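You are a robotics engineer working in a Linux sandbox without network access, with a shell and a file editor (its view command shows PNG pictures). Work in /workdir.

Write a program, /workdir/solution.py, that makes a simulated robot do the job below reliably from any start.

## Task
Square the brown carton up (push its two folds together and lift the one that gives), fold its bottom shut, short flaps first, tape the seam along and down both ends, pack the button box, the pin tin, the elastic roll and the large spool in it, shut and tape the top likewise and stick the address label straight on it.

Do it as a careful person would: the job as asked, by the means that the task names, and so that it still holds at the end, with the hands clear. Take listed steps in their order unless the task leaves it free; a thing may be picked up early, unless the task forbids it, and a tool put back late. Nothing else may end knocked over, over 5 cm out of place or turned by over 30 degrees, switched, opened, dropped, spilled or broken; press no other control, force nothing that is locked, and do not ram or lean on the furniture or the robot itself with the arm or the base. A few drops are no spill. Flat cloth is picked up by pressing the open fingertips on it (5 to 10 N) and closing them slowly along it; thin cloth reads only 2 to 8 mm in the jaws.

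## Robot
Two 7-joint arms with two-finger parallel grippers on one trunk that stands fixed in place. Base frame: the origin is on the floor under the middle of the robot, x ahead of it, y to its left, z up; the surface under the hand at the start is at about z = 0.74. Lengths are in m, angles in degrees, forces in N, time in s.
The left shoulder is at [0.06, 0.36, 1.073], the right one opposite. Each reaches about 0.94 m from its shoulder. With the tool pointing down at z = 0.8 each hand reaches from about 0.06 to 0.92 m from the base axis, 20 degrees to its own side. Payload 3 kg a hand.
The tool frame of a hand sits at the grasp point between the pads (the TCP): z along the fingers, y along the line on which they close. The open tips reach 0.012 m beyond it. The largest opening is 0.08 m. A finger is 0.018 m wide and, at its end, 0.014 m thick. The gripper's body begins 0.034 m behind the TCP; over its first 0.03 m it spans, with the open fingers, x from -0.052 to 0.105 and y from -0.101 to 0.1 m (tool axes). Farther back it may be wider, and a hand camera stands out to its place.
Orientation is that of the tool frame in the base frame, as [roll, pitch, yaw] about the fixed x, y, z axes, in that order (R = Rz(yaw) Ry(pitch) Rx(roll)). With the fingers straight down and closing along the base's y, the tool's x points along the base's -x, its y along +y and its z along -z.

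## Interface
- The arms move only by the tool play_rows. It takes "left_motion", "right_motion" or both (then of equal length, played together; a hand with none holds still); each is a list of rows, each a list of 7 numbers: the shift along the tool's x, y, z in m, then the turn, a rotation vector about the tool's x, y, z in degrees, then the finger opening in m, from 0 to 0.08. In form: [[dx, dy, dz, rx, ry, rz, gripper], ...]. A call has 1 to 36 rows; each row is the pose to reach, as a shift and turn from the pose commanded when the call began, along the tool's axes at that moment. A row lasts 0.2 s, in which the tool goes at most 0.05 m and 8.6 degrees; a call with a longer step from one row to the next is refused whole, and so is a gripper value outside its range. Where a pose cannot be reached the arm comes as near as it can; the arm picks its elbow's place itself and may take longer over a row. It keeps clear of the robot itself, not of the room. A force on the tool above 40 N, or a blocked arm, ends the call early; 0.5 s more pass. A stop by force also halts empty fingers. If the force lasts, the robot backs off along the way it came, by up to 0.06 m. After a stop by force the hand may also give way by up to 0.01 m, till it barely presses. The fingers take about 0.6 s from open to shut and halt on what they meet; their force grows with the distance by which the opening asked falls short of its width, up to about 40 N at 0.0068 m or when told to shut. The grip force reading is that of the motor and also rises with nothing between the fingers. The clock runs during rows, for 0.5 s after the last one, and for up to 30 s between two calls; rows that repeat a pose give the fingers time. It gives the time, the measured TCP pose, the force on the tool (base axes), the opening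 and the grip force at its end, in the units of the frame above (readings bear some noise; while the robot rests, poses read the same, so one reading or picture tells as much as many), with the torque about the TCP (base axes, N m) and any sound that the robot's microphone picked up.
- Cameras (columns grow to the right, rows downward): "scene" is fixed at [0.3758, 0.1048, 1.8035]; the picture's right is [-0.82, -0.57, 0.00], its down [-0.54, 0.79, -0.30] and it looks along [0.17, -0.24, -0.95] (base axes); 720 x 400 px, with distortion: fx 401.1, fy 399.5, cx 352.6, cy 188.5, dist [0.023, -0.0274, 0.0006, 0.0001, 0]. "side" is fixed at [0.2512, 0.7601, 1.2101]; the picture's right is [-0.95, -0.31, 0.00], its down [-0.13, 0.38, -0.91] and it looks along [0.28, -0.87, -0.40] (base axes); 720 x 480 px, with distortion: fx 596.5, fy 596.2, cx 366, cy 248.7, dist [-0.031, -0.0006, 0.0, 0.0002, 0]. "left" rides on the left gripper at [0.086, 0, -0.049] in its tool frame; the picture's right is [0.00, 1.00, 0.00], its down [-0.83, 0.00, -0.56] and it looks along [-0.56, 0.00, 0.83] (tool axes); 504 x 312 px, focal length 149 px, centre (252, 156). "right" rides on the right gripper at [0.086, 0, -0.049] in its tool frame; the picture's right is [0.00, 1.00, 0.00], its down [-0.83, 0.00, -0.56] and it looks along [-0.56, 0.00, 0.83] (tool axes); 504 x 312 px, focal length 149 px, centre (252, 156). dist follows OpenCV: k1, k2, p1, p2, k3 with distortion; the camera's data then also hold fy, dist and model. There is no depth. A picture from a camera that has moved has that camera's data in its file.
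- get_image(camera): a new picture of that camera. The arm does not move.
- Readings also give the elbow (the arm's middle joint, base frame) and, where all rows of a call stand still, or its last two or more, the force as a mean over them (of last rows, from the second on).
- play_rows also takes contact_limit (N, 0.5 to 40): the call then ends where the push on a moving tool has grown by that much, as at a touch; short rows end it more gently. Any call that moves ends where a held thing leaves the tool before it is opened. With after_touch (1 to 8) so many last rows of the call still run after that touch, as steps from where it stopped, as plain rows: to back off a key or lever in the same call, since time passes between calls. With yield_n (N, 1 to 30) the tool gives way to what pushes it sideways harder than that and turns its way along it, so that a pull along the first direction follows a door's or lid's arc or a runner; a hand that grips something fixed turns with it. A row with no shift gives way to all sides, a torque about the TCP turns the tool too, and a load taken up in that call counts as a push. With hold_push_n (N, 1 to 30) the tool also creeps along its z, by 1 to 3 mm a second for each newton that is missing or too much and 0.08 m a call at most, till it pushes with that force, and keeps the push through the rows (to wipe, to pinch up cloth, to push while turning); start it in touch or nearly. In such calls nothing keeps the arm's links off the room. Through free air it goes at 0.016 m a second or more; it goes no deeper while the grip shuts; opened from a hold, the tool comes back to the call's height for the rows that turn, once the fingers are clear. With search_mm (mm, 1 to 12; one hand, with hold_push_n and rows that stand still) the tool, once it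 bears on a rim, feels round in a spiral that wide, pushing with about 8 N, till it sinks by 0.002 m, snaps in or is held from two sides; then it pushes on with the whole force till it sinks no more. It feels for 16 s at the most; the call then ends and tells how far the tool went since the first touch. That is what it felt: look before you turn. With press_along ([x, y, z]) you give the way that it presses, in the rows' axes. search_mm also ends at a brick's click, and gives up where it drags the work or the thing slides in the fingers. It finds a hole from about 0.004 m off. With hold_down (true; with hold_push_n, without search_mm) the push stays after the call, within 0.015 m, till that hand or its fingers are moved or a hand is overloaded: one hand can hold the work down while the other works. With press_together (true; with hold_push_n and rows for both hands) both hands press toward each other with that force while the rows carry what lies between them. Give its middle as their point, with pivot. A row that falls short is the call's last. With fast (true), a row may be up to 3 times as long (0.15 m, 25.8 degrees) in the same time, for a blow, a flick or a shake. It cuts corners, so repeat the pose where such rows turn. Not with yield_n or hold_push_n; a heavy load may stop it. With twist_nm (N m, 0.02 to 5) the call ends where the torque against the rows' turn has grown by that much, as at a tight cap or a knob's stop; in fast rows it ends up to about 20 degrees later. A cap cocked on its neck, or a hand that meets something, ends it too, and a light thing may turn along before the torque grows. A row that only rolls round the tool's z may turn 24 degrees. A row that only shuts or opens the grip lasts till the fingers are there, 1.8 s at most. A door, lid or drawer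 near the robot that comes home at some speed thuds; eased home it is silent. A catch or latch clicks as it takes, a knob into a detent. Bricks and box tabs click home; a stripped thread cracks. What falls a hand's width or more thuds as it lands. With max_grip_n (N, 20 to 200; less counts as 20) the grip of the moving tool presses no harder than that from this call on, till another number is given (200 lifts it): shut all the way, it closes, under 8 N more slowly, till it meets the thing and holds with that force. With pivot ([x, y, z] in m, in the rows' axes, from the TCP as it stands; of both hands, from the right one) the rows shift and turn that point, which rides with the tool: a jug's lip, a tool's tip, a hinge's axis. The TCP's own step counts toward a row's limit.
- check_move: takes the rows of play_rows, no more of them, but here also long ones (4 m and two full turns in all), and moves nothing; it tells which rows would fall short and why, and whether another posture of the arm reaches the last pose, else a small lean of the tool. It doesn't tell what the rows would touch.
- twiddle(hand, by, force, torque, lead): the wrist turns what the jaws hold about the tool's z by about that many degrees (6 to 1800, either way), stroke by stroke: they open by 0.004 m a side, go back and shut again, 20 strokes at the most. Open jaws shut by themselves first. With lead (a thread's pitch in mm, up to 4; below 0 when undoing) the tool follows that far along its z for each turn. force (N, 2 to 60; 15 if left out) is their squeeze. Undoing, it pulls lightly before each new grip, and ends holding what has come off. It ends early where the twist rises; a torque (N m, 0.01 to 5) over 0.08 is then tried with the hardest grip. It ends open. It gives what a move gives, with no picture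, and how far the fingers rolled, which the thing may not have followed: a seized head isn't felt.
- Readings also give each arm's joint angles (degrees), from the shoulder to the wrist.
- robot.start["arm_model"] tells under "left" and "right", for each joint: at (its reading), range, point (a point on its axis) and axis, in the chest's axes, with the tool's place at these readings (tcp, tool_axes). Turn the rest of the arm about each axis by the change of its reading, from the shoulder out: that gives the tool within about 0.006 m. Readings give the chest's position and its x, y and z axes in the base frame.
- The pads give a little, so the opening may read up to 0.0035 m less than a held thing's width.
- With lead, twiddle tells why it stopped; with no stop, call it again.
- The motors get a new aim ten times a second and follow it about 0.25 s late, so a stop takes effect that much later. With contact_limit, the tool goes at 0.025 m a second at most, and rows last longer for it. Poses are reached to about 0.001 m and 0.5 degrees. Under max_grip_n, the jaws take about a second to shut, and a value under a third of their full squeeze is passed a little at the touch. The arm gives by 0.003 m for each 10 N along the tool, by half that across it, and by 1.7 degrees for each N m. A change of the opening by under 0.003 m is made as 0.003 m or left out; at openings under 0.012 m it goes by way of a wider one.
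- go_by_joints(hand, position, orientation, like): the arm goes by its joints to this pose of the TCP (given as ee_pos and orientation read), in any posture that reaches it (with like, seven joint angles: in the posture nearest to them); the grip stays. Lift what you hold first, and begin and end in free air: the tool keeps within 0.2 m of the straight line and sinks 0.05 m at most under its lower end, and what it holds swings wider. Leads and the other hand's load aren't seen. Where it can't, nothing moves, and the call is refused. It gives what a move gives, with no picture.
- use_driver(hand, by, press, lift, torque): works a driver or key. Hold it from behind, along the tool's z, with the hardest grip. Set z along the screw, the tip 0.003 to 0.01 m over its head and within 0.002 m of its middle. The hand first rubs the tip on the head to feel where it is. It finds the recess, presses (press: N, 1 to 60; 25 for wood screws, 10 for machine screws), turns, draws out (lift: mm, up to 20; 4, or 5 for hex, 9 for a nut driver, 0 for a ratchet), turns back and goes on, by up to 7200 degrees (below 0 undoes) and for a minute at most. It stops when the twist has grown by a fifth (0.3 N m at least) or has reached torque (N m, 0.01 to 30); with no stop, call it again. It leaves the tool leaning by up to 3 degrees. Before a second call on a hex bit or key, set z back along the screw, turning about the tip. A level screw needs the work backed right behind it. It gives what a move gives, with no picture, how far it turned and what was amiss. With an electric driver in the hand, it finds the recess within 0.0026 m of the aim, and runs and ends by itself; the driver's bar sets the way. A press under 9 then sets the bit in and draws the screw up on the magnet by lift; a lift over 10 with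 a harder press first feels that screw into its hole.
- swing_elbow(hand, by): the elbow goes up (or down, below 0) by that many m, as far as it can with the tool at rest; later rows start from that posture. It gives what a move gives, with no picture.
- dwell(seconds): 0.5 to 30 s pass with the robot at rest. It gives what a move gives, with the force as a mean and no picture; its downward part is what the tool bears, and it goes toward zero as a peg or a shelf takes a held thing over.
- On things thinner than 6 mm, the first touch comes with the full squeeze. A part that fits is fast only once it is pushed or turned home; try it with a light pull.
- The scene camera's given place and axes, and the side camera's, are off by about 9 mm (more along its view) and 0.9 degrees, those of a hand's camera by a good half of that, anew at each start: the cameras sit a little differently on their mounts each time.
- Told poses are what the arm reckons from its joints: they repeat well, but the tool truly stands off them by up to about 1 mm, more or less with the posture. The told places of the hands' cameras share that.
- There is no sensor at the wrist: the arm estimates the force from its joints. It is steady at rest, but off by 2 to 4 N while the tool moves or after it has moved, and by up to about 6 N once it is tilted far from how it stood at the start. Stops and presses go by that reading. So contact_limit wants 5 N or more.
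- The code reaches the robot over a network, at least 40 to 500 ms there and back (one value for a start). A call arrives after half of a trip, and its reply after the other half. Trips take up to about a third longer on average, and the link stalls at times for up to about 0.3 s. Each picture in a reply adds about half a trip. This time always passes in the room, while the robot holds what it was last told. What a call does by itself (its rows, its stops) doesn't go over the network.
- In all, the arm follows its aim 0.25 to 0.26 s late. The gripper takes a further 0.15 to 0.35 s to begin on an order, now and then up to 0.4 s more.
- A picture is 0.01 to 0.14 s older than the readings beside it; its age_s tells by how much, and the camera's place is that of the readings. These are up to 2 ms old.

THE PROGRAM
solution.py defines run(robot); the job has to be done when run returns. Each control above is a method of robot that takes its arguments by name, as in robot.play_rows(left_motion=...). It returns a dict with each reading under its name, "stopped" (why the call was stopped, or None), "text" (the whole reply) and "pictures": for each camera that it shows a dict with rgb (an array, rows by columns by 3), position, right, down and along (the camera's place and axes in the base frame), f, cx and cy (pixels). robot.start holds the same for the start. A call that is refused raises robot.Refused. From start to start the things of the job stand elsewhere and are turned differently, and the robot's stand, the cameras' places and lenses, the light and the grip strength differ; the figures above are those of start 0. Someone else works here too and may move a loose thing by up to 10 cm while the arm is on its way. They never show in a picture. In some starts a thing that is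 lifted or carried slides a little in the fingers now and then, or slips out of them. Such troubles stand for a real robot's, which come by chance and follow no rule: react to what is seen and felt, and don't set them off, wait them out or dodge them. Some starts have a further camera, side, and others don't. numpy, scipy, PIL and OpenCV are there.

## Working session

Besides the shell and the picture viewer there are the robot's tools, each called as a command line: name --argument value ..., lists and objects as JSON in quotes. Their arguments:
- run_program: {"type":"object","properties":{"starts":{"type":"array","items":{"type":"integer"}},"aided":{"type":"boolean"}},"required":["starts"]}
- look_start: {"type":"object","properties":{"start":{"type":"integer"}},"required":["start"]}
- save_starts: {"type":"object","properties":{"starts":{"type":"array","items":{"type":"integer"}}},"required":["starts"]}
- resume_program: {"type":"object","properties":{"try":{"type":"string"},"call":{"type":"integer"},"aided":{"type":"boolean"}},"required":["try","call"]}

Start 0 reads:
time: 0.0
left_ee_pos: [0.5722, 0.3128, 0.9821]
left_orientation: [180.0, 0.0, 180.0]
left_force: [0.0, 0.0, 0.0]
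left_ft_torque: [0.0, 0.0, 0.0]
left_width: 0.0799
left_finger_force: 0.0
left_joint angles: [5.2, 0.9, 0.1, 131.5, 0.0, 47.5, 5.3]
left_elbow: [0.1471, 0.3519, 1.388]
right_ee_pos: [0.6235, -0.2866, 1.0878]
right_orientation: [-180.0, 0.0, -180.0]
right_force: [0.0, 0.0, 0.0]
right_ft_torque: [0.0, 0.0, 0.0]
right_width: 0.0799
right_finger_force: 0.1
right_joint angles: [5.2, 2.8, 2.2, 112.6, -0.1, 64.7, 7.5]
right_elbow: [0.1572, -0.348, 1.3851]
chest position: [0.0001, -0.0, 1.0732]
chest axes: [[1.0, 0.0004, 0.0], [-0.0004, 1.0, 0.0], [0.0, 0.0, 1.0]]
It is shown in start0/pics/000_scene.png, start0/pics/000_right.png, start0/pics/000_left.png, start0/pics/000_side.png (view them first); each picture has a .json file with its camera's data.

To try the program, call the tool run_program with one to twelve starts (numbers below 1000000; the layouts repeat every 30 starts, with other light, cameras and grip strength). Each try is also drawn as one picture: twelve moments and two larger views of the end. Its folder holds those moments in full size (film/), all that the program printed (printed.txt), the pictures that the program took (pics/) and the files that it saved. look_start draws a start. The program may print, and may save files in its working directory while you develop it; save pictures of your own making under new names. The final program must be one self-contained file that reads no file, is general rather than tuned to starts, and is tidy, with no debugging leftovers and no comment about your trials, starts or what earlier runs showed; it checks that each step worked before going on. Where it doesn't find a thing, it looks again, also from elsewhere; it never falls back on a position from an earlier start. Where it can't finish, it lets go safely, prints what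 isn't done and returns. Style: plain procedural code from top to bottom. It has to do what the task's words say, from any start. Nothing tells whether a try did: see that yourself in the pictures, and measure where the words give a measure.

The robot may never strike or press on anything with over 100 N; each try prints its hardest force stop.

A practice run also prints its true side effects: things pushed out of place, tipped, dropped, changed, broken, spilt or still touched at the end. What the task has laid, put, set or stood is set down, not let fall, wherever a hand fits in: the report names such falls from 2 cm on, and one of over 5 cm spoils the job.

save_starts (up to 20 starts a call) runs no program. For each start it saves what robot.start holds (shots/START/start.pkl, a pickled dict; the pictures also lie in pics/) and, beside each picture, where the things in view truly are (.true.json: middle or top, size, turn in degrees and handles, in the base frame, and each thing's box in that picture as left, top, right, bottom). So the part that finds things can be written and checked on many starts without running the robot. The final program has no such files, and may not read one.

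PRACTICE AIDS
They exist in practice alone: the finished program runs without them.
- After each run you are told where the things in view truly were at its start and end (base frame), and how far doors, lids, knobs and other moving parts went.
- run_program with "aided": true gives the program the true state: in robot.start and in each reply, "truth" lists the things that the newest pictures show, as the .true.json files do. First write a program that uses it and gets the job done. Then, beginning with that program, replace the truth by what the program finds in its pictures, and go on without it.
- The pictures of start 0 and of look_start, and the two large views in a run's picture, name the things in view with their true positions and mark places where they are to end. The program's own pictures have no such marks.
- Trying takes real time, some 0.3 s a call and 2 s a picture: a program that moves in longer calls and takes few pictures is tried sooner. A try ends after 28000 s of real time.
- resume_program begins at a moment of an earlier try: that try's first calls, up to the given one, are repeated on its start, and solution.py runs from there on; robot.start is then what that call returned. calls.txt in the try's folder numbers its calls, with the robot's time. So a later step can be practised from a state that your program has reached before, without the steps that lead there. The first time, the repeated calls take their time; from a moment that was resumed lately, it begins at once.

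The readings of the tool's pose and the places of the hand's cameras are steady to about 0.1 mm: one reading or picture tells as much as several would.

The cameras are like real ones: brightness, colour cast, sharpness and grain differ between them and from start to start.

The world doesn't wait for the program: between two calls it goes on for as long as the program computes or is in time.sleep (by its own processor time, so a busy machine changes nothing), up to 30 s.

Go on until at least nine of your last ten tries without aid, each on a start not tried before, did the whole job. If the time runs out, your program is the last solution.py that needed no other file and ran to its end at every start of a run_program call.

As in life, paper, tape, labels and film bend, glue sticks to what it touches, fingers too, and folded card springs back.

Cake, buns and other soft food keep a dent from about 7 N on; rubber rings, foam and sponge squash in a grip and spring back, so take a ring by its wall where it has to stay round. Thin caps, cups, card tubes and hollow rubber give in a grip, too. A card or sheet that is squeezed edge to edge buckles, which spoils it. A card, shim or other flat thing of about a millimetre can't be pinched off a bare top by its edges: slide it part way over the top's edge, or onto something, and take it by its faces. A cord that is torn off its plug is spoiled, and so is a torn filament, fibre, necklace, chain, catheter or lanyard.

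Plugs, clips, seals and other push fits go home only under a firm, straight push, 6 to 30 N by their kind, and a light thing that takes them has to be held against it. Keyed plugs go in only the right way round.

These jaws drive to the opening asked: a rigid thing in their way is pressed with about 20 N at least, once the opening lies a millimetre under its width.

```bash
cd /workdir; ls -laR . | head -50; nproc; free -g; python3 -c "import numpy, scipy, cv2, PIL; print(numpy.__version__, scipy.__version__, cv2.__version__, PIL.__version__)"; cat start0/pics/*.json
```

```text
.:
total 16
drwxr-xr-x  4 agent agent 4096 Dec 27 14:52 .
drwxr-xr-x 22 root  root  4096 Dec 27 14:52 ..
drwxr-xr-x  2 agent agent 4096 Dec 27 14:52 pics
drwxr-xr-x  3 agent agent 4096 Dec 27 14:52 start0

./pics:
total 8
drwxr-xr-x 2 agent agent 4096 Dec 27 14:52 .
drwxr-xr-x 4 agent agent 4096 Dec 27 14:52 ..

./start0:
total 12
drwxr-xr-x 3 agent agent 4096 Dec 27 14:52 .
drwxr-xr-x 4 agent agent 4096 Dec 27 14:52 ..
drwxr-xr-x 2 agent agent 4096 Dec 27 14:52 pics

./start0/pics:
total 1332
drwxr-xr-x 2 agent agent   4096 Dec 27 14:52 .
drwxr-xr-x 3 agent agent   4096 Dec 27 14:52 ..
-rw-r--r-- 1 agent agent    196 Jan  1  1970 000_left.json
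-rw-r--r-- 1 agent agent 261559 Jan  1  1970 000_left.png
-rw-r--r-- 1 agent agent    195 Jan  1  1970 000_right.json
-rw-r--r-- 1 agent agent 207829 Jan  1  1970 000_right.png
-rw-r--r-- 1 agent agent    275 Jan  1  1970 000_scene.json
-rw-r--r-- 1 agent agent 450928 Jan  1  1970 000_scene.png
-rw-r--r-- 1 agent agent    273 Jan  1  1970 000_side.json
-rw-r--r-- 1 agent agent 411966 Jan  1  1970 000_side.png
2
               total        used        free      shared  buff/cache   available
Mem:               3           0           3           0           0           3
Swap:              0           0           0
2.3.5 1.16.1 4.12.0 12.3.0
{"position": [0.4875, 0.3136, 1.0303], "right": [-0.0001, 1.0, -0.0014], "down": [0.8273, 0.001, 0.5618], "along": [0.5618, -0.0011, -0.8273], "f": 149.0, "cx": 252.0, "cy": 156.0, "age_s": 0.035}{"position": [0.5379, -0.2863, 1.1373], "right": [0.0003, 1.0, -0.0015], "down": [0.8271, 0.0006, 0.562], "along": [0.562, -0.0015, -0.8271], "f": 149.0, "cx": 252.0, "cy": 156.0, "age_s": 0.045}{"position": [0.3758, 0.1048, 1.8035], "right": [-0.8238, -0.5669, 0.0], "down": [-0.5413, 0.7866, -0.2972], "along": [0.1685, -0.2448, -0.9548], "f": 401.1, "cx": 352.6, "cy": 188.5, "fy": 399.5, "dist": [0.023, -0.0274, 0.0006, 0.0001, 0], "model": "radial", "age_s": 0.06}{"position": [0.2512, 0.7601, 1.2101], "right": [-0.9503, -0.3115, 0.0], "down": [-0.1257, 0.3836, -0.9149], "along": [0.285, -0.8694, -0.4037], "f": 596.5, "cx": 366.0, "cy": 248.7, "fy": 596.2, "dist": [-0.031, -0.0006, 0.0, 0.0002, 0], "model": "radial", "age_s": 0.108}
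```

View /workdir/start0/pics/000_scene.png

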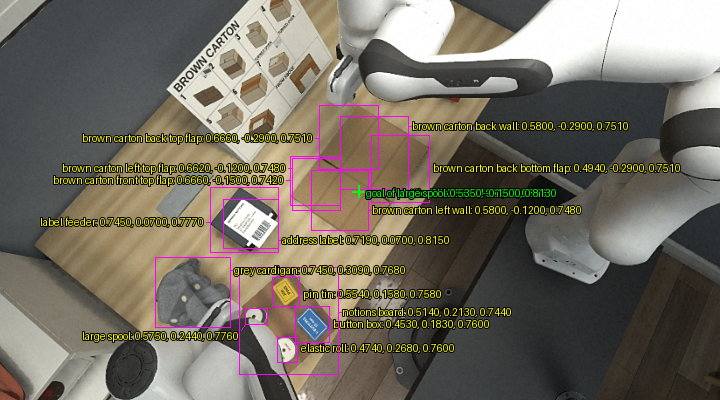

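View /workdir/start0/pics/000_side.png

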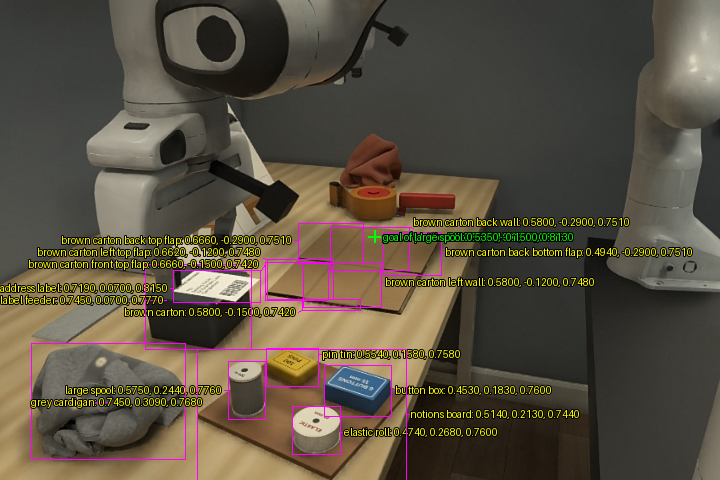

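View /workdir/start0/pics/000_left.png

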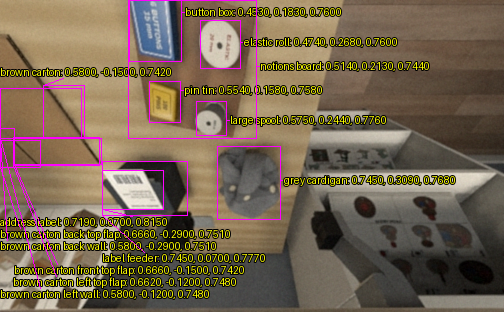

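View /workdir/start0/pics/000_right.png

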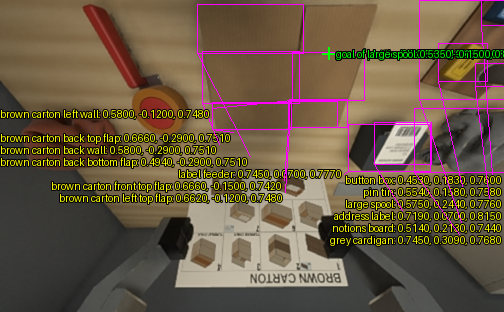

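save_starts --starts '[0,1,2,3,4,5,6,7,8,9,10,11,12,13,14,15,16,17,18,19]'

```text
shots/0: start.pkl, pics/000_scene.true.json, pics/000_right.true.json, pics/000_left.true.json, pics/000_side.true.json
shots/1: start.pkl, pics/000_scene.true.json, pics/000_right.true.json, pics/000_left.true.json, pics/000_side.true.json
shots/2: start.pkl, pics/000_scene.true.json, pics/000_right.true.json, pics/000_left.true.json, pics/000_side.true.json
shots/3: start.pkl, pics/000_scene.true.json, pics/000_right.true.json, pics/000_left.true.json, pics/000_side.true.json
shots/4: start.pkl, pics/000_scene.true.json, pics/000_right.true.json, pics/000_left.true.json, pics/000_side.true.json
shots/5: start.pkl, pics/000_scene.true.json, pics/000_right.true.json, pics/000_left.true.json, pics/000_side.true.json
shots/6: start.pkl, pics/000_scene.true.json, pics/000_right.true.json, pics/000_left.true.json, pics/000_side.true.json
shots/7: start.pkl, pics/000_scene.true.json, pics/000_right.true.json, pics/000_left.true.json, pics/000_side.true.json
shots/8: start.pkl, pics/000_scene.true.json, pics/000_right.true.json, pics/000_left.true.json, pics/000_side.true.json
shots/9: start.pkl, pics/000_scene.true.json, pics/000_right.true.json, pics/000_left.true.json, pics/000_side.true.json
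shots/10: start.pkl, pics/000_scene.true.json, pics/000_right.true.json, pics/000_left.true.json, pics/000_side.true.json
shots/11: start.pkl, pics/000_scene.true.json, pics/000_right.true.json, pics/000_left.true.json, pics/000_side.true.json
shots/12: start.pkl, pics/000_scene.true.json, pics/000_right.true.json, pics/000_left.true.json, pics/000_side.true.json
shots/13: start.pkl, pics/000_scene.true.json, pics/000_right.true.json, pics/000_left.true.json, pics/000_side.true.json
shots/14: start.pkl, pics/000_scene.true.json, pics/000_right.true.json, pics/000_left.true.json, pics/000_side.true.json
shots/15: start.pkl, pics/000_scene.true.json, pics/000_right.true.json, pics/000_left.true.json, pics/000_side.true.json
shots/16: start.pkl, pics/000_scene.true.json, pics/000_right.true.json, pics/000_left.true.json, pics/000_side.true.json
shots/17: start.pkl, pics/000_scene.true.json, pics/000_right.true.json, pics/000_left.true.json, pics/000_side.true.json
shots/18: start.pkl, pics/000_scene.true.json, pics/000_right.true.json, pics/000_left.true.json, pics/000_side.true.json
shots/19: start.pkl, pics/000_scene.true.json, pics/000_right.true.json, pics/000_left.true.json, pics/000_side.true.json
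```

save_starts --starts '[20,21,22,23,24,25,26,27,28,29]'

```text
shots/20: start.pkl, pics/000_scene.true.json, pics/000_right.true.json, pics/000_left.true.json, pics/000_side.true.json
shots/21: start.pkl, pics/000_scene.true.json, pics/000_right.true.json, pics/000_left.true.json, pics/000_side.true.json
shots/22: start.pkl, pics/000_scene.true.json, pics/000_right.true.json, pics/000_left.true.json, pics/000_side.true.json
shots/23: start.pkl, pics/000_scene.true.json, pics/000_right.true.json, pics/000_left.true.json, pics/000_side.true.json
shots/24: start.pkl, pics/000_scene.true.json, pics/000_right.true.json, pics/000_left.true.json, pics/000_side.true.json
shots/25: start.pkl, pics/000_scene.true.json, pics/000_right.true.json, pics/000_left.true.json, pics/000_side.true.json
shots/26: start.pkl, pics/000_scene.true.json, pics/000_right.true.json, pics/000_left.true.json, pics/000_side.true.json
shots/27: start.pkl, pics/000_scene.true.json, pics/000_right.true.json, pics/000_left.true.json, pics/000_side.true.json
shots/28: start.pkl, pics/000_scene.true.json, pics/000_right.true.json, pics/000_left.true.json, pics/000_side.true.json
shots/29: start.pkl, pics/000_scene.true.json, pics/000_right.true.json, pics/000_left.true.json, pics/000_side.true.json
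```

```bash
cd /workdir; ls shots/0 shots/0/pics; cat shots/0/pics/000_scene.true.json; echo; python3 -c "
import pickle
d=pickle.load(open('shots/0/start.pkl','rb'))
for k,v in d.items():
    if k!='pictures': print(k,':',v)
print(d['pictures']['scene'].keys())
"
```

```text
shots/0:
pics
start.pkl

shots/0/pics:
000_left.json
000_left.png
000_left.true.json
000_right.json
000_right.png
000_right.true.json
000_scene.json
000_scene.png
000_scene.true.json
000_side.json
000_side.png
000_side.true.json
{"time_s": 0.0, "things": [{"name": "brown carton", "centre": [0.58, -0.15, 0.742], "size": [0.2, 0.101, 0.004], "yaw": -90.0, "tilt": 0, "foot_top_z": [0.74, 0.743]}, {"name": "button box", "centre": [0.453, 0.183, 0.76], "size": [0.07, 0.048, 0.024], "yaw": -11.0, "tilt": 0, "foot_top_z": [0.748, 0.772], "box": [295, 306, 329, 342]}, {"name": "brown carton inside", "top": [0.535, -0.15, 0.813], "size": [0.188, 0.128], "yaw": -90.0}, {"name": "pin tin", "centre": [0.554, 0.158, 0.758], "size": [0.06, 0.044, 0.02], "yaw": -19.0, "tilt": 0, "foot_top_z": [0.748, 0.768], "box": [272, 277, 299, 306]}, {"name": "elastic roll", "centre": [0.474, 0.268, 0.76], "size": [0.054, 0.054, 0.024], "yaw": -14.0, "tilt": 0, "foot_top_z": [0.748, 0.772], "box": [277, 337, 297, 362]}, {"name": "large spool", "centre": [0.575, 0.244, 0.776], "size": [0.04, 0.04, 0.056], "yaw": -14.0, "tilt": 0, "foot_top_z": [0.748, 0.804], "box": [245, 308, 267, 324]}, {"name": "address label", "centre": [0.719, 0.07, 0.815], "size": [0.076, 0.114, 0.0], "yaw": -90.0, "tilt": 0, "foot_top_z": [0.814, 0.816], "box": [223, 199, 278, 248]}, {"name": "notions board", "centre": [0.514, 0.213, 0.744], "size": [0.2, 0.17, 0.008], "yaw": -14.0, "tilt": 0, "foot_top_z": [0.74, 0.748], "box": [239, 267, 338, 374]},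 {"name": "grey cardigan", "centre": [0.745, 0.309, 0.768], "corners": [[0.67, 0.242, 0.745], [0.809, 0.224, 0.743], [0.813, 0.341, 0.748], [0.658, 0.347, 0.776]], "top_z": 0.832, "own_corners": [[0.753, 0.383, 0.743], [0.815, 0.23, 0.743], [0.744, 0.255, 0.745], [0.688, 0.311, 0.742]], "lies_open": 0.16, "neck": [0.802, 0.337, 0.742], "box": [155, 257, 230, 327]}, {"name": "brown carton back top flap", "centre": [0.666, -0.29, 0.751], "handles": [[0.694, -0.29, 0.751]], "moves": "turns", "axis": [0.0, 1.0, 0.0], "pivot": [0.631, -0.29, 0.751], "now": 0.0, "shut_open": [90.0, 0.0], "box": [319, 105, 378, 169]}, {"name": "brown carton back wall", "centre": [0.58, -0.29, 0.751], "moves": "turns", "axis": [-1.0, 0.0, 0.0], "pivot": [0.58, -0.39, 0.749], "now": 178.0, "shut_open": [90.0, 0.0], "box": [340, 116, 408, 189]}, {"name": "brown carton back bottom flap", "centre": [0.494, -0.29, 0.751], "handles": [[0.467, -0.322, 0.751]], "moves": "turns", "axis": [0.0, -1.0, 0.0], "pivot": [0.529, -0.29, 0.751], "now": 0.0, "shut_open": [90.0, 0.0], "box": [371, 135, 429, 202]}, {"name": "label feeder", "centre": [0.745, 0.07, 0.777], "size": [0.12, 0.118, 0.075], "yaw": -90.0, "tilt": 0, "foot_top_z": [0.74, 0.815], "box": [210, 187, 278, 252]}, {"name": "brown carton front top flap", "centre": [0.666, -0.15, 0.742], "handles": [[0.694, -0.15, 0.742]], "moves": "turns", "axis": [0.0, -1.0, 0.0], "pivot": [0.631, -0.15, 0.742], "now": 0.0, "shut_open": [90.0, 0.0], "box": [290, 156, 340, 205]}, {"name": "brown carton left top flap", "centre": [0.662, -0.12, 0.748], "handles": [[0.69, -0.12, 0.748]], "moves": "turns", "axis": [0.0, 1.0, -0.03], "pivot": [0.627, -0.12, 0.748], "now": 0.0, "shut_open": [90.0, 0.0], "box": [292, 158, 340, 210]}, {"name": "brown carton left wall", "centre":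 [0.58, -0.12, 0.748], "moves": "turns", "axis": [-1.0, 0.0, 0.0], "pivot": [0.58, -0.19, 0.749], "now": 2.0, "shut_open": [90.0, 0.0], "box": [311, 170, 368, 230]}]}
stopped : None
text : time: 0.0
left_ee_pos: [0.5722, 0.3128, 0.9821]
left_orientation: [180.0, 0.0, 180.0]
left_force: [0.0, 0.0, 0.0]
left_ft_torque: [0.0, 0.0, 0.0]
left_width: 0.0799
left_finger_force: 0.0
left_joint angles: [5.2, 0.9, 0.1, 131.5, 0.0, 47.5, 5.3]
left_elbow: [0.1471, 0.3519, 1.388]
right_ee_pos: [0.6235, -0.2866, 1.0878]
right_orientation: [-180.0, 0.0, -180.0]
right_force: [0.0, 0.0, 0.0]
right_ft_torque: [0.0, 0.0, 0.0]
right_width: 0.0799
right_finger_force: 0.1
right_joint angles: [5.2, 2.8, 2.2, 112.6, -0.1, 64.7, 7.5]
right_elbow: [0.1572, -0.348, 1.3851]
chest position: [0.0001, -0.0, 1.0732]
chest axes: [[1.0, 0.0004, 0.0], [-0.0004, 1.0, 0.0], [0.0, 0.0, 1.0]]
time : 0.0
left_ee_pos : [0.5722, 0.3128, 0.9821]
left_orientation : [180.0, 0.0, 180.0]
left_force : [0.0, 0.0, 0.0]
left_ft_torque : [0.0, 0.0, 0.0]
left_width : 0.0799
left_finger_force : 0.0
left_joint angles : [5.2, 0.9, 0.1, 131.5, 0.0, 47.5, 5.3]
left_elbow : [0.1471, 0.3519, 1.388]
right_ee_pos : [0.6235, -0.2866, 1.0878]
right_orientation : [-180.0, 0.0, -180.0]
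right_force : [0.0, 0.0, 0.0]
right_ft_torque : [0.0, 0.0, 0.0]
right_width : 0.0799
right_finger_force : 0.1
right_joint angles : [5.2, 2.8, 2.2, 112.6, -0.1, 64.7, 7.5]
right_elbow : [0.1572, -0.348, 1.3851]
chest position : [0.0001, -0.0, 1.0732]
chest axes : [[1.0, 0.0004, 0.0], [-0.0004, 1.0, 0.0], [0.0, 0.0, 1.0]]
arm_model : {'left': {'at': [5.21, 0.95, 0.07, 131.52, -0.02, 47.55, 5.3], 'range': [[-164.0, 164.0], [-99.0, 99.0], [-164.0, 164.0], [6.0, 174.0], [-164.0, 164.0], [-33.0, 179.0], [-209.0, 119.0]], 'point': [[0.06, 0.36, 0.0], [0.06, 0.36, 0.0], [0.0652, 0.3595, 0.316], [0.1474, 0.3519, 0.3146], [0.4849, 0.3208, 0.1162], [0.4849, 0.3208, 0.1162], [0.5725, 0.3127, 0.0091]], 'axis': [[0.0, 0.0, -1.0], [0.0908, 0.9959, 0.0], [-0.0165, 0.0015, -0.9999], [0.092, 0.9958, 0.0], [-0.7345, 0.0679, 0.6752], [0.0922, 0.9957, 0.0002], [0.0003, -0.0003, 1.0]], 'slides': [False, False, False, False, False, False, False], 'tcp': [0.5724, 0.3127, -0.0909], 'tool_axes': [[-1.0, -0.0002, 0.0003], [-0.0002, 1.0, 0.0003], [-0.0003, 0.0003, -1.0]]}, 'right': {'at': [5.2, 2.78, 2.24, 112.56, -0.12, 64.67, 7.5], 'range': [[-164.0, 164.0], [-99.0, 99.0], [-164.0, 164.0], [6.0, 174.0], [-164.0, 164.0], [-33.0, 179.0], [-209.0, 119.0]], 'point': [[0.06, -0.36, 0.0], [0.06, -0.36, 0.0], [0.0752, -0.3586, 0.3156], [0.1569, -0.3479, 0.3116], [0.5361, -0.2983, 0.2219], [0.5361, -0.2983, 0.2219], [0.6233, -0.2868, 0.1149]], 'axis': [[0.0, 0.0, 1.0], [-0.0907, 0.9959, 0.0], [0.0482, 0.0044, 0.9988], [-0.1295, 0.9916, 0.0019], [0.8961, 0.1178, -0.4278], [-0.1304, 0.9915, 0.0], [0.0, 0.0, -1.0]], 'slides': [False, False, False, False, False, False, False], 'tcp': [0.6233, -0.2868, 0.0149], 'tool_axes': [[-1.0, 0.0001, 0.0], [0.0001, 1.0, 0.0], [0.0, 0.0, -1.0]]}}
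dict_keys(['position', 'right', 'down', 'along', 'f', 'cx', 'cy', 'fy', 'dist', 'model', 'age_s', 'rgb'])
```

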